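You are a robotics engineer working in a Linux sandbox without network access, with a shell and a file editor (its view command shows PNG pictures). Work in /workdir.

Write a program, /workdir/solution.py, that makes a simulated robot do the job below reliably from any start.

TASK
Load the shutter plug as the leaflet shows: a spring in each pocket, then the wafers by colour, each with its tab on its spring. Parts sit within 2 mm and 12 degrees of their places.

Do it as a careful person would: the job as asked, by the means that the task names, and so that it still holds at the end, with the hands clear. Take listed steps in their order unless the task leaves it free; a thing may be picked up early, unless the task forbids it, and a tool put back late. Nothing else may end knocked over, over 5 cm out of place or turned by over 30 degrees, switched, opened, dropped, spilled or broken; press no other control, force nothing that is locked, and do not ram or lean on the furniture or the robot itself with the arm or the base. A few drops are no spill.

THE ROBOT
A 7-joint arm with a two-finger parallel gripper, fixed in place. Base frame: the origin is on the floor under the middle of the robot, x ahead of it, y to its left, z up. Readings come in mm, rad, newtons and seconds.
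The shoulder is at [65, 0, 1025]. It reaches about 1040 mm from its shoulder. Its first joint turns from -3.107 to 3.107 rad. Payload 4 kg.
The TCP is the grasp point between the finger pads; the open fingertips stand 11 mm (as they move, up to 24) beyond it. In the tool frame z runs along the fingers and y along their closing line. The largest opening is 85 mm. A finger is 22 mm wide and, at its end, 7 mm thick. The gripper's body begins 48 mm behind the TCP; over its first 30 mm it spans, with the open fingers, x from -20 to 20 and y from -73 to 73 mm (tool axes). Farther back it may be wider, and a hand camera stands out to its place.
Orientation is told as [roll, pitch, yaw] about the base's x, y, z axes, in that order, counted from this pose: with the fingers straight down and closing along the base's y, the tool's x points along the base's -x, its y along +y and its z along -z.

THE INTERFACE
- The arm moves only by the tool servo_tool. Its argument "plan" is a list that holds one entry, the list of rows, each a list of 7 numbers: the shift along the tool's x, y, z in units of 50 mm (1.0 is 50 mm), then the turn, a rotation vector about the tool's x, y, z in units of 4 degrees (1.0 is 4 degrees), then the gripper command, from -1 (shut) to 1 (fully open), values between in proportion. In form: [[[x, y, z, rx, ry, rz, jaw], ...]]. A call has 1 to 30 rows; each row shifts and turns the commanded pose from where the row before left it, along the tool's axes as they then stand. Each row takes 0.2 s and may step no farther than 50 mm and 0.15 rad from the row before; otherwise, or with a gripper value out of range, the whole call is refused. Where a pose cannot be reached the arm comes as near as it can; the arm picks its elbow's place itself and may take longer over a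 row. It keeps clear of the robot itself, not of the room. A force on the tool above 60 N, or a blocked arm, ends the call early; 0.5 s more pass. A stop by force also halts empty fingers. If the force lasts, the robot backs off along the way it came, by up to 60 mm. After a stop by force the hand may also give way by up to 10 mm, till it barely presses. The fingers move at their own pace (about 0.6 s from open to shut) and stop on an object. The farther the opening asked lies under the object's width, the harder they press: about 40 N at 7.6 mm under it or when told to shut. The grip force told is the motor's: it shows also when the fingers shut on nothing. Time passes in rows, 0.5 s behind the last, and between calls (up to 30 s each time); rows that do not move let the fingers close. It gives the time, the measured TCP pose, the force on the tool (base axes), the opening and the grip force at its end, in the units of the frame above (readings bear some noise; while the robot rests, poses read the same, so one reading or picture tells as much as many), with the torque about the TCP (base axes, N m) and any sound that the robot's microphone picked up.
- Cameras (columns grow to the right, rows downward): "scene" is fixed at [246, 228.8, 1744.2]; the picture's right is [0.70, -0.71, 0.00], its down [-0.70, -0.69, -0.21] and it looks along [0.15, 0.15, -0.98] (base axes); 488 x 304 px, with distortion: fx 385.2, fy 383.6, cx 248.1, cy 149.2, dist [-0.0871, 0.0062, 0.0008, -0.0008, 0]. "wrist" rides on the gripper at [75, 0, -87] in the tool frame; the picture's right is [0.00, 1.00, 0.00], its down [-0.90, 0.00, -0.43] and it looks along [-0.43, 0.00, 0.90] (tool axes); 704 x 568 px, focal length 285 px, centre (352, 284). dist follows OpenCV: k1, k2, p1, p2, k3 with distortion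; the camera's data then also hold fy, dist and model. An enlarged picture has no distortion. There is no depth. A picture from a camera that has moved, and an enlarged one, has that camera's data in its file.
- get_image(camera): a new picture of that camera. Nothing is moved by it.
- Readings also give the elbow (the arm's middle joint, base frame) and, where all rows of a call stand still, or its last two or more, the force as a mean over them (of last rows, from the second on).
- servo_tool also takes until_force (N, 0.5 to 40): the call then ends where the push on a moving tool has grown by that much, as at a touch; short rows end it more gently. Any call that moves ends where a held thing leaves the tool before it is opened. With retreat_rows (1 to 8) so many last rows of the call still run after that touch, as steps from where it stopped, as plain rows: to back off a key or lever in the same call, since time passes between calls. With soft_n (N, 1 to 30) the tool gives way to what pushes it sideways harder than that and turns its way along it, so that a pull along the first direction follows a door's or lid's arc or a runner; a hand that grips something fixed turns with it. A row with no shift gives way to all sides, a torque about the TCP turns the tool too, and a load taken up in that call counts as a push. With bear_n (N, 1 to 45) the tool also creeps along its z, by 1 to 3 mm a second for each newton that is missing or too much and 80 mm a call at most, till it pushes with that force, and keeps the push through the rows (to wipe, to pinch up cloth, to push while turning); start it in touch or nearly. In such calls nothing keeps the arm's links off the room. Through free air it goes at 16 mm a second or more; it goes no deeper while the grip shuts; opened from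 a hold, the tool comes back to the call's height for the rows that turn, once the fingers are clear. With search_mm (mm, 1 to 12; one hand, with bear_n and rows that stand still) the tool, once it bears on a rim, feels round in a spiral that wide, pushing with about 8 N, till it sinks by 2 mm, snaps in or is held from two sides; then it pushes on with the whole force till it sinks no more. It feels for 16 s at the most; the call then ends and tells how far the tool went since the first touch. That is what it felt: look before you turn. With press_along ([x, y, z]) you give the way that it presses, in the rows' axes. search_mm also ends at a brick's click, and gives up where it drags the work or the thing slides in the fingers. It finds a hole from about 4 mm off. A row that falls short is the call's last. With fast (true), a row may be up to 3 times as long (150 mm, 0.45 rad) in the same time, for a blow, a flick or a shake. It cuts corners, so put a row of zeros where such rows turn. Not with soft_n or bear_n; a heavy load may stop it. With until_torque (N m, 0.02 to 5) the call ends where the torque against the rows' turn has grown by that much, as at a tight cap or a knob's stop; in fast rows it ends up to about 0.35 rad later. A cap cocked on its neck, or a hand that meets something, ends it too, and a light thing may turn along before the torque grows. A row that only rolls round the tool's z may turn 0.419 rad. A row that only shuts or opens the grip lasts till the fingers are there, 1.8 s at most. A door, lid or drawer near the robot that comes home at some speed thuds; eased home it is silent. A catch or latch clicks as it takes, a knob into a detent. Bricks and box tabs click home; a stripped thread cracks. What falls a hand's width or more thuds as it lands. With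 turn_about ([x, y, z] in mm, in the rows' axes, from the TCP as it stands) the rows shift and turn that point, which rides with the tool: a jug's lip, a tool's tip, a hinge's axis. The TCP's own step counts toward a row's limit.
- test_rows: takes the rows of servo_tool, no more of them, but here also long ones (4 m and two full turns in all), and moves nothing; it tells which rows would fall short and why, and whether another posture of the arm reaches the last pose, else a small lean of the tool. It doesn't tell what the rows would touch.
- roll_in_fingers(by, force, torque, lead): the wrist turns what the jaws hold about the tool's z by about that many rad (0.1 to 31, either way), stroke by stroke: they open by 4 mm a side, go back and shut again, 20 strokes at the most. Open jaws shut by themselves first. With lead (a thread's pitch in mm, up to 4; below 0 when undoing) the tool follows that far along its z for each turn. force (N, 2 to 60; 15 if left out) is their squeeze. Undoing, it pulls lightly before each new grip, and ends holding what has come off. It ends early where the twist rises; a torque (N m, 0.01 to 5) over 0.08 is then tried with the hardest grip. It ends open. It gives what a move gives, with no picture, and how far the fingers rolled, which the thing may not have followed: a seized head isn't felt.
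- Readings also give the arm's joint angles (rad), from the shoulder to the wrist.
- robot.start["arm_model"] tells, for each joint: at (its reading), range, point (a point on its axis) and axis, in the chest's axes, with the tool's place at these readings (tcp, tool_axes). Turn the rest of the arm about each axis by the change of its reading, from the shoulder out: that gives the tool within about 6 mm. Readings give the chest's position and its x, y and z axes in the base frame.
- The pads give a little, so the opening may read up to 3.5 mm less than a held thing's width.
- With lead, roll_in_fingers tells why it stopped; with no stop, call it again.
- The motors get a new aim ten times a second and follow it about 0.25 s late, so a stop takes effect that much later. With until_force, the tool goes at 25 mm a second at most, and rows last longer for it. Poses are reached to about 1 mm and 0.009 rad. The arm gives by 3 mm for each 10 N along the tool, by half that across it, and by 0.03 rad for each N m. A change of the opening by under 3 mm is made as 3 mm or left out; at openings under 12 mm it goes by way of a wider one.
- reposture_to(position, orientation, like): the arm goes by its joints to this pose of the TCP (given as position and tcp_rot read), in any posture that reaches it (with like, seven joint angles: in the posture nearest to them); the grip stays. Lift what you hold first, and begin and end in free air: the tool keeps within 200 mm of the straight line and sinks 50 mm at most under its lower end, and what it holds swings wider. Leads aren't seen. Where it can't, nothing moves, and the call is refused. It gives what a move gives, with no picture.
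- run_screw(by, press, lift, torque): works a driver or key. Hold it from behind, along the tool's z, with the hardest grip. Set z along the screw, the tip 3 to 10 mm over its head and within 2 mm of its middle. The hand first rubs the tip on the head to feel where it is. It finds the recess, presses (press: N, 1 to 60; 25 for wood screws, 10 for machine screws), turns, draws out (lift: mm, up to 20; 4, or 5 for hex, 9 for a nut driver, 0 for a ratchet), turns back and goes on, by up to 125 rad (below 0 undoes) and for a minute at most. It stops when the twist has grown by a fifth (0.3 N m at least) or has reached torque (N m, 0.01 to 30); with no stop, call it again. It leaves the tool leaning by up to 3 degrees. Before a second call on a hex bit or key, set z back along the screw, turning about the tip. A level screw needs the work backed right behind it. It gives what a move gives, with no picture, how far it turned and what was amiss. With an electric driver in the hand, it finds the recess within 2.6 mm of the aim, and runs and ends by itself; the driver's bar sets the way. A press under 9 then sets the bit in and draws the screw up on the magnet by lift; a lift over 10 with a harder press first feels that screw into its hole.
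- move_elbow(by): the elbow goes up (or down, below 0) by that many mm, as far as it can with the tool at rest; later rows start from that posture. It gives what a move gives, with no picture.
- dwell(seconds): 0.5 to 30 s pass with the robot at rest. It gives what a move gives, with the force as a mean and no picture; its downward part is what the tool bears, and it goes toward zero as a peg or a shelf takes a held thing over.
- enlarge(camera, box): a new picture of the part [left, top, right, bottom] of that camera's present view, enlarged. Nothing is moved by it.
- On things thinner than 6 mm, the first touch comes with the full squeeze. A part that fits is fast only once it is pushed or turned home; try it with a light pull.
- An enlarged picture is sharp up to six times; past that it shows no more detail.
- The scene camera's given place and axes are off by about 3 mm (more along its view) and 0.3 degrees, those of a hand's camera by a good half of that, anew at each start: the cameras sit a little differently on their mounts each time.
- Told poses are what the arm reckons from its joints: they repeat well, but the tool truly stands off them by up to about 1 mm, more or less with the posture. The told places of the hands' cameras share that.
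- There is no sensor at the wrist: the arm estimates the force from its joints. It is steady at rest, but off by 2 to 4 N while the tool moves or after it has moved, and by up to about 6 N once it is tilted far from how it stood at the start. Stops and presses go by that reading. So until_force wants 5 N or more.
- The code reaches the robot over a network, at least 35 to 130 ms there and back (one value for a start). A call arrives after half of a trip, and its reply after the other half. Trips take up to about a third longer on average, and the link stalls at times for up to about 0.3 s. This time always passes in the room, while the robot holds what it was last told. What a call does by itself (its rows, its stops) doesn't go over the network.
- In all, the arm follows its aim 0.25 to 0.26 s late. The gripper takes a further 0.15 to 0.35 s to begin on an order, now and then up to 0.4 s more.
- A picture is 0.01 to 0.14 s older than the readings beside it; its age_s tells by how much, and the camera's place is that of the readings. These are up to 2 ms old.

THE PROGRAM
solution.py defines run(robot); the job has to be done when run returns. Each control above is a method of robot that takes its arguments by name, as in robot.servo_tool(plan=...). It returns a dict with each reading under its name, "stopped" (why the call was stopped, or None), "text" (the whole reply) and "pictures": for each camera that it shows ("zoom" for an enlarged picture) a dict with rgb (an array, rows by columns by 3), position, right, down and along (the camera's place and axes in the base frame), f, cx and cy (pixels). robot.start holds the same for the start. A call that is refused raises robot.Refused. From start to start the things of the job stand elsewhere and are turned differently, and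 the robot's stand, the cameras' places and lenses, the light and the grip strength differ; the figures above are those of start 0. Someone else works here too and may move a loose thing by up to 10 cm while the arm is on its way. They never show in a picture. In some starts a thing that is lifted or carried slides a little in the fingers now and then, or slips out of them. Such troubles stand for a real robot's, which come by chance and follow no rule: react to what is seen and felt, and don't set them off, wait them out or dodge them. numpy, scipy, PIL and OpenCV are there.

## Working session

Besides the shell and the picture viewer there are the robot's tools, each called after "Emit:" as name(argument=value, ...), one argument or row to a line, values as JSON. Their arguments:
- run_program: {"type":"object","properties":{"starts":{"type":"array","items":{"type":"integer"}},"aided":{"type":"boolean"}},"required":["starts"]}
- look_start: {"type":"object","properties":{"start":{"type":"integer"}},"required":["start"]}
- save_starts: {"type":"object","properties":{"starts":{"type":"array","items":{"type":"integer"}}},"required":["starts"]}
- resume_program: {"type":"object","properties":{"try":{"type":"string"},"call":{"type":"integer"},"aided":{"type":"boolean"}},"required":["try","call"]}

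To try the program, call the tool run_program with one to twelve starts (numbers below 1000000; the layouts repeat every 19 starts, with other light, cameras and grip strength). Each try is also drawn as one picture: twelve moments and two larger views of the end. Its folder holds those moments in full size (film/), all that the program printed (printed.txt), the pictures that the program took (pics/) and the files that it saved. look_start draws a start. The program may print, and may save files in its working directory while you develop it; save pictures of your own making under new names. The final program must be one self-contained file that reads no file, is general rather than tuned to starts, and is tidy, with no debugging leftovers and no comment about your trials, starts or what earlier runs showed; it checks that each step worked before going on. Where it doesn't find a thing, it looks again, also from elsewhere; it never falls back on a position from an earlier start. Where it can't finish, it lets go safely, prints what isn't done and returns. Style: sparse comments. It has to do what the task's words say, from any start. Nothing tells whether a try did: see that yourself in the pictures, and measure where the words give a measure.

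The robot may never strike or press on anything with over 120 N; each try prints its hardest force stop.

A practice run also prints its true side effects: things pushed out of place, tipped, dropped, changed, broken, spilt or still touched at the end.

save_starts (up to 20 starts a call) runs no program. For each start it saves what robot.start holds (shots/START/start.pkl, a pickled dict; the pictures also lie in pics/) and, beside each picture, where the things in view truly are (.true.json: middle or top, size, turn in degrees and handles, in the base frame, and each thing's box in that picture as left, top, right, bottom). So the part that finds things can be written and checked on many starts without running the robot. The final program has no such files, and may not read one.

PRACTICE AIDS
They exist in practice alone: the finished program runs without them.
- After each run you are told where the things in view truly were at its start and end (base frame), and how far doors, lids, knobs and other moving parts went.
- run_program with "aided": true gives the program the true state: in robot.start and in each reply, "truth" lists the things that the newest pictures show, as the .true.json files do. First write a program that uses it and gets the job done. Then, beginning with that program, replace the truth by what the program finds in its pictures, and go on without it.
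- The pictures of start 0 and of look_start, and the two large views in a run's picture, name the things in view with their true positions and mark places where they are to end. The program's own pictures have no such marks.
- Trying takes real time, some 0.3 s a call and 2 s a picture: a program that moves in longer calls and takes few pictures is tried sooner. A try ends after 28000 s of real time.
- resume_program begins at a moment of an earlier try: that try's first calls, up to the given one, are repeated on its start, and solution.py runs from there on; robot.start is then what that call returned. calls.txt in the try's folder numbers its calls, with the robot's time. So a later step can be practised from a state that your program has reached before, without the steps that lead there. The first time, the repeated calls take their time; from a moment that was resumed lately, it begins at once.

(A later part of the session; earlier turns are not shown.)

```bash
cd /workdir && ls && cat src/d_job.py
```

```text
__pycache__
build.sh
dv.py
fit0.py
ld.py
lib0.py
lib1.py
mont.py
mounts.pkl
pics
plot.py
runs
see.py
shots
sm.sh
solution.py
src
src_026
start0
t1.py
t2.py
t3.py
t5.py
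t6.py
t7.py
t8.py


CODE = ('copper', 'brass', 'steel', 'steel', 'copper', 'brass')
SPRING_ORDER = (0, 2, 4, 1, 3, 5)
BENCH, HIGH_LOOK, TILE_LOOK, CLOSE_LOOK = 740.0, 390.0, 250.0, 190.0
WAFER_SEAT = 13.0
AJAR, LEAN, CORNER = 14.0, 68.2, np.array([-11.0, 0, TIP])
TILES = ((-100, 20), (-260, 20), (-260, -100), (-100, -100), (-100, -170), (60, -170), (60, -90), (-260, -170),
         (60, 20), (-400, 20), (-400, -100), (-260, 130), (220, -90), (220, 20), (220, -170))


def lean_for(point):
    """How far the hand has to lean outward to reach a point on the bench."""
    for lean in (0, 10, 20):
        R = down(azimuth(point) + 180, lean)
        if stretch(point - R @ [-8, 0, TIP + 15], R) < REACH + 4:
            return lean
    return 30


class Unfinished(Exception):
    """The job cannot go on."""


class Job:
    def __init__(self, robot):
        self.robot, self.arm = robot, Arm(robot)
        self.bench, self.spots, self.awkward, self.tiles, self.rounds = BENCH, [], [], list(TILES), 0
        self.rack, self.metals = None, {}
        self.held, self.missed, self.felt = np.array([0, 0, TIP + 4]), None, set()
        self.lowest = PLUG_R + 1

    def place(self, x, y, z):
        return self.plug + rz(self.yaw) @ [x, y, z]

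    def move(self, point, offset, yaw, lean=0.0):
        """Takes a point of the tool over everything on the bench to the given place."""
        turning = abs(wrap(yaw - self.arm.yaw())) > 10 or lean
        self.arm.go(point - down(yaw, lean) @ offset, yaw, lean, self.bench + (130 if turning else 100))

    def look_down(self, point, height, yaw, width=118, aside=0):
        camera = np.append(point[:2], self.bench + height) + down(yaw) @ [0, aside, 0]
        tool, out = camera - down(yaw) @ self.arm.mount, rz(self.yaw)[:, 1]
        tool += max(NEAREST - (tool - SHOULDER) @ out, 0) * out
        self.move(within_reach(tool, down(yaw)), np.zeros(3), yaw)
        return self.arm.look(point if width else None, width)

    def overview(self, x=0, y=70):
        tag('over')  #D
        view = self.look_down(self.place(x, y, 0), HIGH_LOOK, self.yaw - 90, None)
        return view, Map(view, self.place(0, 0, -AXIS_HEIGHT), self.yaw, (420, 260), 1.5)

    def find_plug(self):
        arm, scene = self.arm, self.robot.get_image(camera='scene')['pictures']['scene']
        middle = scene['position'] + scene['along'] * (BENCH - scene['position'][2]) / scene['along'][2]
        middle[2] = BENCH + 300
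        heading = azimuth(middle)
        arm.unwind()
        arm.jaw = -1.0
        for x, y in ((70, 0), (120, 60), (120, -60), (-100, 0), (0, 200), (0, -200)):
            arm.go(within_reach(middle + rz(heading) @ [x, y, 0], FLIP), heading - 180)
            if arm.jaw < 0:
                mount, share = find_mount(arm.zoom([11, 0, 10], 118))
                log('mount', mount, share)  #D
                if share < 0.9:
                    continue
                arm.mount = mount
                arm.grip(85)
            for ring in blue_spots(arm.look(), BENCH)[:4]:
                view = arm.look(ring)
                self.plug, self.yaw, share = fit_plug(view, *rough_plug(view, ring), 12)
                log('plug', self.plug, self.yaw, share)  #D
                if share > 0.6:
                    return
        raise Unfinished('the plug was not found')

    def measure_plug(self, yaw, reach=45):
        """Fits the plug from close by, with the hand turned as it will work there."""
        fits = []
        self.move(self.place(0, 0, 40), [10, 0, TIP], yaw)
        for height in (36, 24):
            self.arm.go(self.place(0, 0, height) - self.arm.R @ [10, 0, TIP])
            tag('plug')  #D
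            fits.append(fit_plug(self.arm.look(self.place(0, 0, 10)), self.plug, self.yaw, reach))
            log('fit', fits[-1])  #D
        fits = [fit for fit in fits if fit[2] > 0.55]
        if not fits:
            raise Missed('the plug is not where it was')
        self.plug, self.yaw = np.mean([fit[0] for fit in fits], axis=0), np.mean([fit[1] for fit in fits])
        self.bench = self.plug[2] - AXIS_HEIGHT

    def follow_plug(self, view, slots):
        plug, _, share = fit_plug(view, self.plug, self.yaw, 0, slots, 20.0)
        log('follow', (plug - self.plug) @ rz(self.yaw), share)  #D
        if share > 0.55:
            self.plug[:2] = plug[:2]

    def learn_bench(self):
        _, flat = self.overview()
        self.wood = Wood(flat.rgb[flat.away(self.place(0, -60, 0)) < 130])
        self.leaflet_room = room_map(flat, leaflet_area(flat, self.wood))
        self.front = front_edge(flat)
        log('front', self.front)  #D

    def on_bench(self, point):
        return (point - self.plug) @ rz(self.yaw)[:, 1] > self.front + 8 and self.leaflet_room(point)[0] > 0

    def survey(self, point):
        """Notes the places round a point that may hold a spring."""
        tag('tile')  #D
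        view = self.look_down(point, TILE_LOOK, self.yaw - 90, 264)
        for score, spot in spring_spots(view, self.bench, self.wood):
            log('spot', round(score, 2), (spot - self.plug) @ rz(self.yaw))  #D
            known = any(np.linalg.norm((spot - other)[:2]) < 10 for other in self.spots + self.awkward)
            if not known and self.on_bench(spot) and not self.on_cradle(view.lift(spot, self.plug[2] + 8)):
                self.spots.append(spot)

    def on_cradle(self, points):
        return (abs((points - self.place(6.5, 0, 0)) @ rz(self.yaw)[:, :2]) < [35.5, 18]).all(-1)

    def sight(self, spot, detect, height):
        """Finds a part from above: (view, point, yaw, floor), or None. Its point is this height over its floor."""
        self.arm.jaw = jaw_for(AJAR)
        floor = np.append(spot[:2], self.bench)
        tag('sight')  #D
        view = self.look_down(floor, CLOSE_LOOK, self.yaw - 90)
        found = detect(view, floor)
        if found is None:
            return None
        point, yaw = found
        if self.wood.other(Map(view, point, 0, 12, 0.4)).mean() > 0.45:
            tag('sight2')  #D
            aside = self.look_down(point, CLOSE_LOOK, self.yaw - 90, aside=35)
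            again = detect(aside, np.append(point[:2], self.bench))
            if again:
                rise = height_of(view, point, aside, again[0]) - point[2]
                log('rise', rise)  #D
                if 4 < rise < 45:
                    return view, view.lift(point, point[2] + rise), yaw, self.bench + rise
        return view, point, yaw, self.bench

    def sight_spring(self, spot):
        return self.sight(spot, lambda view, floor: spring_at(view, floor, 11, self.wood), 0)

    def best_grip(self, view, point, floor, grips):
        """Of the grips (yaw, the part's x in the tool, half the hand's width), the one with most room, and that room."""
        flat = Map(view, np.append(point[:2], floor), 0, 40, 0.25)
        things = self.on_cradle(flat.points)
        if floor == self.bench:
            things |= flat.wider_than(self.wood.other(flat), 6)
        for spot in self.spots + self.awkward:
            things |= (flat.away(spot) < 4) & (np.linalg.norm((spot - point)[:2]) > 7)
        room = room_map(flat, things & (flat.away(point) > 3))
        rated = []
        for yaw, x, half in grips:
            hand = np.array([(u - x, v, 0) for u in range(-11, 12, 2) for v in np.linspace(-half, half, 15)])
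            if self.leaflet_room(point + down(yaw) @ [100 - x, 0, 0])[0] > -25:
                rated.append((min(room(point + hand @ down(yaw).T).min(), 4), (yaw, x, half)))
        if not rated:
            raise Missed('the leaflet is in the way')
        return max(rated, key=lambda r: r[0] - 0.004 * abs(wrap(r[1][0] - self.yaw)) - 0.02 * abs(r[1][1])
                   + 0.4 * r[1][2])

    def free_place(self):
        """A clear place on the bench, and a yaw at which the hand can lean over there."""
        _, flat = self.overview(0, -20)
        things = flat.wider_than(self.wood.other(flat), 8)
        for spot in self.spots + self.awkward:
            things |= flat.away(spot) < 4
        room = room_map(flat, things | ~flat.seen)
        hand = np.array([(u, v, 0) for u in range(-170, 21, 10) for v in (-20, 0, 20)])
        places = [(self.place(x, y, -AXIS_HEIGHT), self.yaw + turn) for x in range(-160, 161, 20)
                  for y in np.arange(self.front + 45, -50, 15) for turn in (0, 180)]
        return max(places, key=lambda place: min(room(place[0] + hand @ down(place[1]).T).min(), 30)
                   - 0.03 * np.linalg.norm(place[0] - self.place(0, -90, -AXIS_HEIGHT)))

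    def check_hold(self, width, slack=0.8):
        if abs(self.arm.gap - width) > slack:
            raise Missed('the fingers do not hold the part')

    def take_standing(self, view, top, floor, lean=0.0):
        """Takes up a standing spring by its top; gives its foot's place in the tool."""
        arm, foot = self.arm, top - SPRING_TOP * UP
        yaws = azimuth(top) + np.arange(165, 196, 3) if lean else self.yaw + np.arange(0, 360, 3)
        room, (yaw, _, _) = self.best_grip(view, top, floor, [(yaw, 7.5, 15) for yaw in yaws])
        log('grip', room, yaw, lean)  #D
        back = 4 if room < 2.5 else 0
        offset = np.array([np.clip(8.5 - room, 7.5, 9.3) + back, 0, TIP + 6.5 - SPRING_TOP])
        up = -down(yaw, lean)[:, 2]
        self.move(top + 20 * up, offset, yaw, lean)
        arm.align(offset, top + 16 * up)
        if not arm.lower(6, 10):
            raise Missed('something is in the way of the fingers')
        if back:
            arm.shift(back, 0, 0)
        held = self.held = arm.R.T @ (foot - arm.p) * [1, 0, 1]
        arm.grip(0)
        log('held', held, arm.gap)  #D
        self.check_hold(4.0)
        arm.shift(0, 0, -15, 5, 0)
        return held

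    def set_down(self, place, held, yaw, lean=0.0, over=True):
        """Sets what is held on the bench, with the tool's point held at that place, and lets go."""
        arm, R = self.arm, down(yaw, lean)
        if over:
            self.move(place + 25 * UP, held, yaw, lean)
        arm.go(place + 25 * UP - R @ held, yaw, lean)
        arm.go(place + 6 * UP - R @ held)
        tag('down'); arm.look(arm.at(held), 160)  #D
        arm.touch(np.round(-2.2 * R[2]), 14)
        log('set down', arm.at(held) - place)  #D
        arm.grip(arm.gap + 10)
        arm.shift(0, 0, -25, 5)

    def lay_out(self, view, middle, yaw, floor, size, place, heading):
        """Moves a lying part of size (length, width) to a place, with its length along the hand's heading."""
        arm = self.arm
        grips = [(yaw + 90 * k, x * (size[k % 2] / 2 + 9), size[1 - k % 2] / 2 + 17)
                 for k in range(4) for x in (0, 0.4, -0.4, 0.75, -0.75)]
        room, (turn, x, half) = self.best_grip(view, middle, floor, grips)
        log('flat grip', room, turn - yaw, x, half)  #D
        width = 2 * half - 34
        held = self.held = np.array([x, 0, TIP])
        arm.jaw = jaw_for(max(width + 8, AJAR))
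        under = np.append(middle[:2], floor)
        self.move(under + 18 * UP, held, turn)
        arm.align(held, under + 12 * UP)
        if not arm.lower(7):
            raise Missed('something is in the way of the fingers')
        arm.touch((0, 0, 2), 12)
        tag('flat'); arm.look(arm.at(held), 160)  #D
        arm.grip(max(width - 5, 0))
        log('flat held', arm.gap, arm.at(held) - under)  #D
        self.check_hold(width, 1.8)
        arm.shift(0, 0, -10, 3, 0)
        self.set_down(place, held, heading + turn - yaw)

    def take_by_corner(self, point, heading, width):
        """Grips a lying part with the hand leaning far over, the fingers' lower corners at a point of the bench."""
        arm = self.arm
        arm.jaw = jaw_for(max(width + 8, AJAR))
        self.move(point + 25 * UP, CORNER, heading, LEAN)
        arm.align(CORNER, point + 12 * UP)
        arm.shift(-8, 0, 3)
        tag('corner'); arm.look(point, 118)  #D
        arm.touch((-2, 0, 1), 12)
        log('corner', (arm.at(CORNER) - point) @ down(heading))  #D
        tag('corner'); arm.look(point, 118)  #D
        arm.grip(max(width - 5, 0))
        tag('corner'); arm.look(point, 118)  #D
        log('corner held', arm.gap)  #D
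        self.check_hold(width, 1.8)
        arm.shift(25, 0, -10, 4)

    def set_right(self, spot):
        """Stands a lying, raised or far spring on a clear part of the bench."""
        place, heading = self.free_place()
        log('free', (place - self.plug) @ rz(self.yaw), heading)  #D
        found = self.sight_spring(spot)
        if found is None:
            return
        view, point, yaw, floor = found
        if yaw is None:
            lean = lean_for(point)
            self.set_down(place, self.take_standing(view, point, floor, lean), self.arm.yaw(), lean)
        else:
            self.lay_out(view, point, yaw, floor, (11, 4), place, heading)
        self.spots.insert(0, place)
        found = yaw is not None and self.sight_spring(place)
        if not found or found[2] is None:
            return
        heading += (found[2] - heading + 90) % 180 - 90
        middle, R = np.append(found[1][:2], self.bench), down(heading, LEAN)
        self.take_by_corner(middle - 0.8 * down(heading)[:, 0], heading, 4)
        foot = CORNER + R.T @ (6.3 * down(heading)[:, 0] + 2 * UP)
        self.set_down(place, foot, heading, -13, False)

    def fetch_spring(self, wanted):
        """Takes up a spring; those that stand on the bench within easy reach come first."""
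        while True:
            if self.spots:
                spot = self.spots.pop(0)
                found = self.sight_spring(spot)
                if found:
                    view, point, yaw, floor = found
                    if yaw is None and floor == self.bench and not lean_for(point):
                        return self.take_standing(view, point, floor)
                    if all(np.linalg.norm(point - other) > 4 for other in self.awkward):
                        self.awkward.append(point)
            elif self.awkward and (len(self.awkward) >= wanted or not self.tiles):
                self.set_right(self.awkward.pop(0))
            elif self.tiles:
                point = self.place(*self.tiles.pop(0), -AXIS_HEIGHT)
                if self.leaflet_room(point)[0] > -60:
                    self.survey(point)
            else:
                self.rounds += 1
                if self.rounds > 3:
                    raise Unfinished('no more springs were found')
                self.tiles = [(x + 30 * self.rounds, y - 20 * self.rounds) for x, y in TILES]

    def seat_spring(self, slot, held):
        """Lowers the spring just outside its pocket, draws it in against the pocket's wall and lets it down."""
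        arm, side = self.arm, side_of(slot)
        goal = lambda: self.place((slot - 2.5) * PITCH, side * (POCKET_Y + 1.4), 13.9)
        self.move(goal() + 14 * UP, held, self.yaw)
        self.check_hold(4.0)
        tag('held')  #D
        self.follow_plug(arm.look(self.place(0, 0, 10), 130), range(6))
        for along in (0, 0.6, -0.6, 1.2, -1.2):
            arm.align(held + [along, 0, 0], goal())
            log('slot', slot, along, (arm.at(held) - self.plug) @ rz(self.yaw))  #D
            if arm.lower(6):
                arm.shift(0, -2 * side, 0)
                log('drawn', (arm.at(held) - self.plug) @ rz(self.yaw))  #D
                if side * (arm.at(held) - self.plug) @ rz(self.yaw)[:, 1] > POCKET_Y - 0.1:
                    arm.shift(0, -side, 0)
                if arm.lower(3) or arm.at(held)[2] < self.plug[2] + 5.8:
                    log('release', (arm.at(held) - self.plug) @ rz(self.yaw), arm.reply['contact_force'])  #D
                    arm.grip(AJAR)
                    arm.shift(0, 0, -20, 5, 0)
                    return
            log('blocked at', (arm.at(held) - self.plug) @ rz(self.yaw))  #D
            tag('sblock'); arm.look(self.place(0, 0, 10), 130)  #D
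            arm.shift(0, 0, -round(goal()[2] - arm.at(held)[2] + 2))
            self.check_hold(4.0)
        raise Missed('the spring does not go into its pocket')

    def pockets(self):
        tag('check')  #D
        view = self.look_down(self.place(0, 0, 9), CLOSE_LOOK, self.yaw, 140)
        plug, yaw, share = fit_plug(view, self.plug, self.yaw, 15, stiff=20.0)
        if share < 0.5:
            raise Missed('the plug is not where it was')
        tops = [plug + rz(yaw) @ [(slot - 2.5) * PITCH, side_of(slot) * POCKET_Y, 7.5] for slot in range(6)]
        log('joints', self.arm.reply['joint angles'], share)  #D
        return pocket_states(view, tops)

    def reseat_spring(self, slot):
        """Feels for a spring that stands out of its pocket and, if there is one, puts it in anew."""
        arm, offset = self.arm, np.array([7.5, 0, TIP])
        mouth = self.place((slot - 2.5) * PITCH, side_of(slot) * POCKET_Y, PLUG_R + 0.7)
        arm.jaw = jaw_for(AJAR)
        self.move(mouth + 16 * UP, offset, self.yaw)
        arm.align(offset, mouth + 12 * UP)
        arm.lower(6, 3, 3)
        self.held = offset + [0, 0, 7]
        arm.grip(0)
        arm.shift(0, 0, -15, 5, 0)
        log('perched', slot, arm.gap)  #D
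        if arm.gap > 2:
            self.seat_spring(slot, self.held)
        else:
            self.felt.add(slot)

    def next_spring(self):
        """Loads one more spring; False when all are in."""
        states = self.pockets()
        empty = [slot for slot in SPRING_ORDER if states[slot] == 'empty']
        perched = [slot for slot in SPRING_ORDER if states[slot] == 'perched' and slot not in self.felt]
        if perched:
            self.reseat_spring(perched[0])
        elif empty:
            self.felt.discard(empty[0])
            self.seat_spring(empty[0], self.fetch_spring(len(empty)))
        return bool(perched or empty)

    def repeat(self, step, after_miss, what):
        """Repeats a step till it finds nothing left to do."""
        misses = 0
        while misses < 14 and self.arm.reply['t'] < 3000:
            try:
                if self.missed is not None:
                    self.recover()
                    after_miss(self.missed)
                    self.missed = None
                if not step():
                    return
            except Missed as miss:
                print('Trying again:', miss)
                log('MISSED', miss, self.arm.p, self.arm.gap, self.arm.reply['joint angles'])  #D
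                misses += 1
                if self.missed is None:
                    self.missed = self.arm.p
        raise Unfinished(f'not all {what} are in')

    def recover(self):
        """Backs off after a miss and puts down what is still held."""
        arm = self.arm
        arm.go(within_reach(arm.p + 25 * UP, arm.R, REACH + 10))
        tag('missed'); arm.look(arm.at([5, 0, 35]), 200)  #D
        if arm.gap > 1 and arm.reply['grasp_force'] > 5:
            self.missed, heading = self.free_place()
            self.set_down(self.missed, self.held, heading)
        arm.unwind()

    def find_rack(self):
        self.arm.jaw = 1.0
        for x, y in ((80, 40), (120, 130), (80, -60), (-120, 40)):
            view, _ = self.overview(x, y)
            self.rack = find_rack(view, self.place(80, -40, RACK_HEIGHT - AXIS_HEIGHT), self.wood)
            log('rack', self.rack)  #D
            if self.rack:
                centre, yaw = self.rack[:2]
                self.rack = centre, self.yaw + (yaw - self.yaw + 90) % 180 - 90
                return
        raise Unfinished('the wafer rack was not found')

    def find_wafer(self, metal, side):
        """(top, yaw of the hand) for a wafer of this metal, so that its tab comes to that side of the plug."""
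        if self.rack is None:
            self.find_rack()
        self.arm.jaw = jaw_for(AJAR)
        for k in sorted(range(6), key=lambda k: self.metals.get(k) != metal):
            if self.metals.get(k, metal) != metal:
                continue
            centre, yaw = self.rack
            along = [(k - 2.5) * RACK_PITCH, 0, WAFER_TOP - RACK_HEIGHT]
            top = centre + rz(yaw) @ along
            tag('wafer')  #D
            found = wafer_from_above(self.look_down(top, CLOSE_LOOK, yaw - 90), top, yaw)
            log('wafer', k, found)  #D
            self.metals[k] = found and found[3]
            if found:
                top, yaw, tab = found[:3]
                self.rack = top - rz(yaw) @ along, yaw
                if self.metals[k] == metal and tab:
                    self.metals[k] = None
                    return top, yaw - 90 * side * tab
        self.rack, self.metals = None, {}
        raise Missed(f'no {metal} wafer was found')

    def fetch_wafer(self, slot):
        """Takes up the slot's wafer deep by its faces; gives the place of its lower end in the tool."""
        arm, offset = self.arm, np.array([4.0, 0, TIP - 12])
        top, yaw = self.find_wafer(CODE[slot], side_of(slot))
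        self.move(top + 21 * UP, offset, yaw)
        tag('pre')  #D
        seen, share = wafer_from_side(arm.look(top), top, arm.R, 24)
        log('side', (seen - top) @ arm.R, share)  #D
        if share < 0.5 or np.linalg.norm(seen - top) > 1.8:
            self.rack = None
            raise Missed('the wafer is not where it was')
        arm.align(offset, seen + 16 * UP)
        if not arm.lower(8, 8):
            raise Missed('something is in the way of the fingers')
        held = self.held = arm.R.T @ (seen - 22 * UP - arm.p) * [1, 0, 1]
        arm.grip(0)
        log('held', held, arm.gap)  #D
        self.check_hold(2.0)
        arm.shift(0, 0, -15, 3, 0)
        return held

    def seat_wafer(self, slot, held):
        """Sets the wafer's end into its slot, as far as the fingers clear the others, and lets it down."""
        arm = self.arm
        goal = lambda: self.place((slot - 2.5) * PITCH, -0.3 * side_of(slot), 17.5)
        tips = lambda: arm.at([0, 0, TIP])[2] - self.plug[2]
        self.move(goal() + 8 * UP, held, self.yaw - 90)
        self.check_hold(2.0)
        tag('wheld')  #D
        self.follow_plug(arm.look(self.place((slot - 2.5) * PITCH, 0, 10)), range(slot, 6))
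        for across, along in ((0, 0), (0.6, 0), (-0.6, 0), (0, 0.5), (0, -0.5), (1.2, 0), (-1.2, 0)):
            arm.align(held + [across, along, 0], goal())
            log('slot', slot, across, along, (arm.at(held) - self.plug) @ rz(self.yaw))  #D
            if arm.lower(4, 3, 3) and arm.lower(2, round(tips() - 2.3 - self.lowest)) or tips() < self.lowest + 0.8:
                log('release', (arm.at(held) - self.plug) @ rz(self.yaw))  #D
                tag('wrel'); arm.look(self.place((slot - 2.5) * PITCH, 0, 10))  #D
                arm.grip(AJAR)
                arm.shift(0, 0, -16, 4)
                return self.press_down()
            log('blocked at', (arm.at(held) - self.plug) @ rz(self.yaw))  #D
            arm.shift(0, 0, -round((goal()[2] - arm.at(held)[2]) + 2))
            tag('wblock'); arm.look(self.place((slot - 2.5) * PITCH, 0, 10))  #D
            self.check_hold(2.0)
        raise Missed('the wafer does not go into its slot')

    def press_down(self):
        """Brings the shut fingertips down on the wafer: that frees it if it has stuck, and tells its height."""
        arm = self.arm
        tag('wcheck'); arm.look(arm.at([4, 0, 40]))  #D
        arm.grip(0)
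        for _ in range(3):
            arm.touch((0, 0, 2), 22)
            top = arm.at([0, 0, TIP])[2] - self.plug[2]
            log('pressed', top - WAFER_SEAT)  #D
            if top < WAFER_SEAT + 2.2:
                self.lowest = top
                return arm.shift(0, 0, -20, 5, 0)
            log('stuck', top)  #D
            arm.shift(0, 0, -4)
        raise Unfinished('a wafer sticks in its slot')

    def slots(self):
        """For each slot, whether a wafer's tab lies on its spring."""
        tag('slots')  #D
        self.arm.jaw = jaw_for(AJAR)
        view = self.look_down(self.place(0, 0, 9), CLOSE_LOOK, self.yaw - 90, 140)
        shine = tab_shine(view, [self.place((slot - 2.5) * PITCH, side_of(slot) * POCKET_Y, 7.5) for slot in range(6)])
        log('tabs', np.array(shine))  #D
        return [value > 0.8 for value in shine]

    def next_wafer(self):
        """Loads one more wafer; False when all are in."""
        filled = self.slots()
        if not all(filled):
            slot = filled.index(False)
            self.seat_wafer(slot, self.fetch_wafer(slot))
        return not all(filled)

    def forget_rack(self, place):
        self.rack, self.metals = None, {}

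    def work(self):
        self.find_plug()
        self.learn_bench()
        self.measure_plug(self.yaw)
        self.repeat(self.next_spring, self.survey, 'springs')
        self.measure_plug(self.yaw - 90, 20)
        self.repeat(self.next_wafer, self.forget_rack, 'wafers')
        self.move(self.place(0, 0, 40), [10, 0, TIP], self.yaw); tag('end'); self.arm.look(self.place(0, 0, 10))  #D


def run(robot):
    job = Job(robot)
    try:
        job.work()
    except (Missed, Unfinished) as problem:
        print('Not done:', problem)
    try:
        job.arm.go(job.arm.p + 100 * UP)
    except Missed:
        pass
```

```bash
cd /workdir && cat src/a_head.py src/c_arm.py src/z_dev.py build.sh sm.sh dv.py
```

```text
"""Loads the shutter plug: six springs into the pockets, then six wafers by colour."""
import cv2
import numpy as np
from scipy.ndimage import distance_transform_edt, gaussian_filter1d, map_coordinates
from scipy.optimize import least_squares
from scipy.spatial.transform import Rotation as Rot

FLIP = np.diag([-1.0, 1.0, -1.0])
UP = np.array([0.0, 0.0, 1.0])
CAM_AT = np.array([75.1, 0.0, -87.9])
CAM_AXES = np.array([[0, 1, 0], [-0.9025, 0, -0.4307], [-0.4307, 0, 0.9025]]).T
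TIP = 24.0


def rz(deg):
    return Rot.from_euler('z', deg, degrees=True).as_matrix()


def down(yaw, lean=0.0):
    return rz(yaw) @ FLIP @ Rot.from_euler('y', lean, degrees=True).as_matrix()


def wrap(deg):
    return (deg + 180) % 360 - 180


def unit(v):
    return v / np.linalg.norm(v, axis=-1, keepdims=True)


def blur(img, sigma):
    return cv2.GaussianBlur(img, (0, 0), sigma)


class View:
    """A picture with its camera's place."""

    def __init__(self, pic, at, axes):
        self.rgb = pic['rgb'].astype(np.float32)
        self.grey = self.rgb.mean(2)
        self.f = np.array([pic['f'], pic.get('fy', pic['f'])])
        self.c = np.array([pic['cx'], pic['cy']]) - 0.5
        self.at, self.axes = np.asarray(at, float), axes

    def px(self, points):
        q = (np.asarray(points) - self.at) @ self.axes
        return self.c + self.f * q[..., :2] / np.maximum(q[..., 2:], 1e-3)

    def ray(self, uv):
        return self.axes @ np.append((np.asarray(uv) - self.c) / self.f, 1.0)

    def lift(self, point, z):
        """The point at height z on the line of sight through the given one."""
        return self.at + (point - self.at) * (z - self.at[2]) / (point[2] - self.at[2])

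    def sample(self, points, img=None):
        uv = self.px(points).astype(np.float32)
        return cv2.remap(self.rgb if img is None else img, uv[..., 0], uv[..., 1], cv2.INTER_LINEAR,
                         borderMode=cv2.BORDER_REPLICATE)

    def inside(self, points, margin=0):
        uv = self.px(points)
        return ((uv >= margin) & (uv < np.array(self.grey.shape[::-1]) - 1 - margin)).all(-1)


def edge_offsets(img, uv, normal, span):
    """Where brightness rises most steeply along each normal, and how steeply."""
    t = np.arange(-span, span + 0.01, 0.5)
    line = uv[:, None] + normal[:, None] * t[None, :, None]
    side = normal[:, None, ::-1] * [-1, 1]
    profile = np.mean([map_coordinates(img, (line + k * side).T[::-1], order=1, mode='nearest').T
                       for k in (-2, -1, 0, 1, 2)], axis=0)
    rise = gaussian_filter1d(profile, 2, axis=1, order=1, mode='nearest') * 2
    k, i = np.clip(rise.argmax(1), 1, len(t) - 2), np.arange(len(uv))
    a, b, c = rise[i, k - 1], rise[i, k], rise[i, k + 1]
    return t[k] + 0.5 * np.clip(0.5 * (a - c) / np.minimum(a - 2 * b + c, -1e-9), -1, 1), b


def fit_edges(view, model, x, reach, stiff=0.0, light=None):
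    """Fits model(x) -> (edge points, steps toward their bright side); x[:3] is a shift.

    Returns x and the share of the points that lie on an edge.
    """
    img = np.log((view.grey if light is None else light) + 12)

    def shown(x):
        points, steps = model(x)
        uv = view.px(points)
        return uv, unit(view.px(points + 0.02 * steps) - uv)

    x = np.array(x, float)
    if reach:
        gy, gx = (np.clip(g, -0.04, 0.04) for g in np.gradient(blur(img, 2.5)))
        uv, normal = shown(x)
        shifts = np.mgrid[-reach:reach + 1:3, -reach:reach + 1:3].reshape(2, -1).T
        u, v = np.clip(uv.round().astype(int) + shifts[:, None], 0, np.array(img.shape[::-1]) - 1).T
        best = shifts[(gx[v, u].T @ normal[:, 0] + gy[v, u].T @ normal[:, 1]).argmax()]
        depth = (model(x)[0].mean(0) - view.at) @ view.axes[:, 2]
        x[:3] += view.axes[:, :2] @ (best / view.f) * depth
    start = x.copy()
    for span in (9, 5, 3):
        uv, normal = shown(x)
        off, rise = edge_offsets(img, uv, normal, span)
        seen = (rise > 0.015) & view.inside(model(x)[0], 3)
        if seen.sum() < 12:
            return x, 0.0
        goal = uv + normal * off[:, None]
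        misfit = lambda x: ((view.px(model(x)[0]) - goal) * normal).sum(1)[seen]
        x = least_squares(lambda x: np.append(misfit(x), stiff * (x - start)), x, loss='cauchy', f_scale=0.7).x
    return x, float((abs(misfit(x)) < 1.2).sum() / len(seen))


def find_mount(pic):
    """The hand camera's true place in the tool frame, from the side faces of the shut fingers."""
    rows = []
    for s in (-1, 1):
        rows += [(s * 5.7, z, -s, 0) for z in np.arange(-11, 6, 0.5)]
        rows += [(s * 5.7, z, s, 0) for z in np.arange(14, 20, 0.5)]
        rows += [(s * y, -13.35, 0, 1) for y in np.arange(1.6, 5.3, 0.2)]
        rows += [(s * y, 20.7, 0, 1) for y in np.arange(0.02, 0.5, 0.025)]
    rows = np.array(rows)
    points, steps = np.insert(rows[:, :2], 0, 11, axis=1), np.insert(rows[:, 2:], 0, 0, axis=1)
    model = lambda x: (points * [1, 1 + x[3] / 5.7, 1] + x[:3], steps)
    view = View(pic, CAM_AT, CAM_AXES)
    x, share = max((fit_edges(view, model, [-d / 2, 0, d, 0], 90) for d in (0, -3, 3)), key=lambda fit: fit[1])
    return CAM_AT - x[:3], share


PITCH, PLUG_R, POCKET_Y, AXIS_HEIGHT, SPRING_TOP = 6.5, 11.0, 7.8, 36.0, 10.2


def side_of(slot):
    return 1 if slot % 2 == 0 else -1


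def slot_edges(slots):
    """Rims of the slots and pockets in the plug's frame: x from the blue end, y to the first pocket."""
    rows = []
    for slot in slots:
        x, s = (slot - 2.5) * PITCH, side_of(slot)
        for y in np.arange(-5.5, 5.3, 0.5):
            rows.append((x - s * 1.3, s * y, -s, 0))
            if abs(y) > 3.9:
                rows.append((x + s * 1.3, s * y, s, 0))
        rows += [(x + d, -s * 6.05, 0, -s) for d in (-0.7, -0.35, 0, 0.35, 0.7)]
        for a in np.radians(np.arange(-130, 131, 10)):
            rows.append((x + 2.3 * np.sin(a), s * (POCKET_Y + 2.3 * np.cos(a)), np.sin(a), s * np.cos(a)))
    x, y, nx, ny = np.array(rows).T
    z = np.sqrt(PLUG_R ** 2 - y ** 2)
    return np.stack([x, y, z], 1), np.stack([nx, ny, -ny * y / z], 1)


def fit_plug(view, centre, yaw, reach, slots=range(6), stiff=0.0):
    points, steps = slot_edges(slots)
    facing = (unit(points * [0, 1, 1]) * unit((view.at - centre) @ rz(yaw))).sum(1) > 0.3
    points, steps = points[facing], steps[facing]
    x, share = fit_edges(view, lambda x: (points @ rz(x[3]).T + x[:3], steps @ rz(x[3]).T), [*centre, yaw], reach,
                         stiff * np.array([0, 0, 1, 1]))
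    return x[:3], x[3], share


SHOULDER, HAND, REACH = np.array([65.0, 0, 1025]), 309.5, 722.0
NEAREST, READY = 275.0, [380, 300, 1040]


def azimuth(point):
    return np.degrees(np.arctan2(point[1], point[0] - 60))


def stretch(p, R):
    """How far the wrist is from the shoulder, with the tool at this pose."""
    return np.linalg.norm(p - HAND * R[:, 2] - SHOULDER)


def within_reach(p, R, reach=REACH):
    """The place p, drawn in toward the robot as far as the arm needs."""
    wrist = p - HAND * R[:, 2] - SHOULDER
    excess = np.hypot(*wrist[:2]) - np.sqrt(reach ** 2 - wrist[2] ** 2)
    return p - max(excess, 0) * unit(wrist * [1, 1, 0])


def jaw_for(gap):
    return gap / 42.5 - 1


class Missed(Exception):
    """A step did not work; it may be tried again."""


class Arm:
    """Moves the tool, keeps track of the commanded pose and takes pictures."""

    def __init__(self, robot):
        self.robot, self.mount, self.jaw = robot, CAM_AT, 1.0
        self.read(robot.start, sync=True)
        self.wide = robot.get_image(camera='wrist')['pictures']['wrist']

    def read(self, reply, sync=False):
        self.reply, self.gap = reply, reply['finger_gap']
        self.p = np.array(reply['position'], float)
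        self.R = Rot.from_euler('xyz', reply['tcp_rot']).as_matrix() @ FLIP
        if sync or reply['stopped']:
            self.aim_p, self.aim_R = self.p.copy(), self.R.copy()

    def at(self, offset):
        return self.p + self.R @ np.asarray(offset, float)

    def yaw(self):
        return np.degrees(np.arctan2(-self.aim_R[0, 1], self.aim_R[1, 1]))

    def row(self, shift=(0, 0, 0), turn=(0, 0, 0)):
        shift, turn = np.round(shift, 1), np.round(turn, 1)
        self.aim_p = self.aim_p + self.aim_R @ shift
        self.aim_R = self.aim_R @ Rot.from_rotvec(turn, degrees=True).as_matrix()
        return [float(v) for v in (*(shift / 50), *(turn / 4), self.jaw)]

    def send(self, rows, hold=2):
        rows = rows + [self.row()] * hold
        for k in range(0, len(rows), 30):
            self.read(self.robot.servo_tool(plan=[rows[k:k + 30]]))
            if self.reply['stopped']:
                raise Missed(self.reply['stopped'])

    def path(self, p, yaw=None, lean=0.0):
        p0, R0 = self.aim_p, self.aim_R
        turn, tilt = 0.0, np.zeros(3)
        if yaw is not None:
            # Turn the way round that keeps the last joint in its range.
            wrist = np.degrees(self.reply['joint angles'][6]) - 180 + azimuth(p0)
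            now = wrist + wrap(self.yaw() - wrist)
            turn = azimuth(p) - 180 + wrap(yaw - azimuth(p) + 180) - now
            tilt = Rot.from_matrix(R0.T @ down(now, lean)).as_rotvec(degrees=True)
        count = int(np.ceil(max(1, np.linalg.norm(p - p0) / 45, np.hypot(turn, np.linalg.norm(tilt)) / 8)))
        rows = []
        for f in np.arange(1, count + 1) / count:
            R = rz(turn * f) @ R0 @ Rot.from_rotvec(tilt * f, degrees=True).as_matrix()
            rows.append(self.row(self.aim_R.T @ (p0 + (p - p0) * f - self.aim_p),
                                 Rot.from_matrix(self.aim_R.T @ R).as_rotvec(degrees=True)))
        return rows

    def go(self, p, yaw=None, lean=0.0, over=None):
        """Moves through free air: straight, or up, across at no less than the height over, and down."""
        p, rows = np.asarray(p, float), []
        if over is not None:
            top = max(over, min(p[2], over + 170))
            if top - self.aim_p[2] > 2:
                rows += self.path(within_reach(np.append(self.aim_p[:2], top), self.aim_R)) + [self.row()]
            if top - p[2] > 2:
                rows += self.path(within_reach(np.append(p[:2], top), down(yaw, lean)), yaw, lean) + [self.row()]
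                yaw = None
        for _ in range(3):
            self.send(rows + self.path(p, yaw, lean), 2)
            rows = []
            if self.astray():
                self.send([], 5)
            if self.astray():
                log('astray', self.p, self.aim_p, self.reply['joint angles'], self.reply['contact_force'])  #D
                if np.linalg.norm(self.reply['contact_force']) > 10:
                    self.send(self.path(self.p))
                self.read(self.reply, sync=True)
                raise Missed('the arm did not get there')
            off = self.R.T @ (self.p - self.aim_p)
            twist = Rot.from_matrix(self.aim_R.T @ self.R).as_rotvec()
            self.aim_p = self.aim_p + self.R @ (off - off.clip(-0.5, 0.5))
            self.aim_R = self.aim_R @ Rot.from_rotvec(twist - twist.clip(-0.0045, 0.0045)).as_matrix()
            if np.linalg.norm(self.p - p) < 1.6:
                break

    def astray(self):
        return np.linalg.norm(self.p - self.aim_p) > 4 or Rot.from_matrix(self.aim_R.T @ self.R).magnitude() > 0.03

    def shift(self, x, y, z, step=3, hold=2):
        """A slow move by whole millimetres along the tool's axes; gives how far it fell short."""
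        before, way = self.p, np.array([x, y, z], float)
        count = int(np.ceil(abs(way).max() / step))
        marks = np.round(way * np.arange(count + 1)[:, None] / count)
        self.send([self.row(d) for d in np.diff(marks, axis=0)], hold)
        return way - self.R.T @ (self.p - before)

    def align(self, offset, goal):
        """Brings a point of the tool to the goal, level with it to a tenth of a millimetre.

        The motors take whole millimetres, so the rest is made by a short rise with the tool tilted.
        """
        before = self.p
        self.send([self.row((0.5, 0.5, 0.5))], 3)
        rows = [self.row(np.where(self.R.T @ (self.p - before) > 0.5, 0.2, -0.2))]
        for _ in range(3):
            miss = self.R.T @ (goal - self.at(offset))
            if not rows and abs(miss[:2]).max() < 0.25 and abs(miss[2]) < 0.75:
                break
            whole = np.round(miss)
            tilt = np.round(2 * np.degrees((miss - whole)[:2] / 10)) / 2
            turn = np.array([tilt[1], -tilt[0], 0])
            rows += [self.row((0, 0, -4)), self.row(turn=turn), self.row((0, 0, -10)), self.row(turn=-turn),
                     self.row(whole * [1, 1, 0]), self.row((0, 0, 10)), self.row((0, 0, 4 + whole[2]))]
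            self.send(rows, 3)
            rows = []
        self.aim_p = self.p.copy()

    def lower(self, *steps):
        """Goes on along the fingers step by step; False as soon as something holds the tool up."""
        short = 0.0
        for step in steps:
            short += self.shift(0, 0, step)[2]
            log('lower', step, round(short, 1), self.p, self.reply['contact_force'])  #D
            if short > 1.3:
                return False
        return True

    def touch(self, step, most):
        """Goes on by equal steps, most mm at most, till something holds the tool up; it stays in light touch."""
        short, length = 0.0, np.linalg.norm(step)
        for _ in range(int(most / length)):
            short += self.shift(*step) @ step / length
            log('touch', round(short, 1), self.p, self.reply['contact_force'])  #D
            if short > 1.2:
                return self.send([self.row(-np.round(np.multiply(step, (short - 1.2) / length)))])
        raise Missed('nothing was touched')

    def unwind(self):
        """Brings the elbow back up if it has swung to the side."""
        if abs(self.reply['joint angles'][2]) > 0.7:
            self.go(within_reach(np.append(self.p[:2], max(self.p[2], READY[2])), self.R))
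            try:
                self.read(self.robot.reposture_to(position=READY, orientation=[0, 0, -1.57],
                                                  like=[0.75, 0.3, 0, 1.5, 0, 1.35, 0.8]), sync=True)
            except self.robot.Refused:
                pass

    def grip(self, gap):
        self.jaw = jaw_for(gap)
        self.send([], 6)

    def look(self, point=None, width=118):
        """A picture from the hand camera; with a point, enlarged round it."""
        if point is None:
            pic = self.robot.get_image(camera='wrist')['pictures']['wrist']
        else:
            pic = self.zoom(self.R.T @ (point - self.p), width)
        return View(pic, self.at(self.mount), self.R @ CAM_AXES)

    def zoom(self, offset, width):
        size = np.array(self.wide['rgb'].shape[1::-1])
        box = np.round(width * size / size[0])
        corner = np.clip(np.round(View(self.wide, self.mount, CAM_AXES).px(offset) - box / 2), 0, size - box)
        reply = self.robot.enlarge(camera='wrist', box=[int(v) for v in (*corner, *(corner + box))])
        return reply['pictures']['zoom']


import sys, pickle, traceback, time
_tag = ['v']; _n = [0]
def tag(t): _tag[0] = t
def log(*a): print(*a)
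_zoom, _look, _run = Arm.zoom, Arm.look, run
def _look2(self, *a, **k):
    v = _look(self, *a, **k); _n[0] += 1
    name = _tag[0] if _tag[0] != 'v' else sys._getframe(1).f_code.co_name; _tag[0] = 'v'
    name = f'v{_n[0]:03d}_{name}'
    cv2.imwrite(name + '.png', v.rgb[..., ::-1].astype(np.uint8))
    pickle.dump(dict(f=v.f[0], cx=v.c[0] + .5, cy=v.c[1] + .5, at=v.at, axes=v.axes, p=self.p, R=self.R, mount=self.mount, gap=self.gap), open(name + '.pkl', 'wb'))
    print(f'      [{name} t={self.reply["t"]}]')
    return v
Arm.look = _look2
_read = Arm.read
def _read2(self, reply, sync=False):
    _read(self, reply, sync)
    if reply['stopped']: print('   STOP', reply['t'], reply['stopped'], reply['position'], reply['finger_gap'])
Arm.read = _read2
def run(robot):
    out = sys.stdout; sys.stdout = open('log.txt', 'w', buffering=1); np.set_printoptions(suppress=True, precision=2, linewidth=200, legacy='1.25')
    t0 = time.time()
    try: _run(robot)
    except Exception: traceback.print_exc(file=sys.stdout); out.write('CRASH\n')
    print('real time', time.time() - t0); sys.stdout = out
#!/bin/bash
cd /workdir
if [ "$1" = final ]; then cat src/a_head.py src/b_see.py src/c_arm.py src/d_job.py | grep -v '#D$' > solution.py
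else cat src/a_head.py src/b_see.py src/c_arm.py src/d_job.py $1 src/z_dev.py > solution.py; fi
python3 -m py_compile solution.py && wc -l solution.py
#!/bin/bash
for d in /workdir/runs/$1_start*; do echo "== ${d##*/}"; grep -E "MISSED|astray|blocked|stuck|Not done|Error|rise|real|^free|perched|^corner held|^flat held" $d/log.txt | cut -c1-170; grep -E "^tabs|^pockets" $d/log.txt | tail -1; grep "^pressed" $d/log.txt | awk '{printf "%.1f ", $2}'; echo; done
import sys
from ld import *
def view(f):
    import importlib
    d=load(f[:-4]+'.pkl'); d['rgb']=cv2.imread(f[:-4]+'.png')[...,::-1]; return d
if __name__=='__main__':
    # run pattern cols w h scale
    r,pat,cols,w,h,s=sys.argv[1:7]; fs=sorted(f for p in pat.split(',') for f in glob.glob(f'/workdir/runs/{r}/v*_{p}.png'))
    a,b=(int(sys.argv[7]),int(sys.argv[8])) if len(sys.argv)>7 else (0,999)
    fs=[f for f in fs if a<=int(f.split('/')[-1][1:4])<=b]
    mont([lab(crop(cv2.imread(f),int(w),int(h),float(s)),f.split('/')[-2].split('start')[1]+':'+f.split('/')[-1][1:-4][:12]) for f in fs],'/tmp/a.png',int(cols))
```

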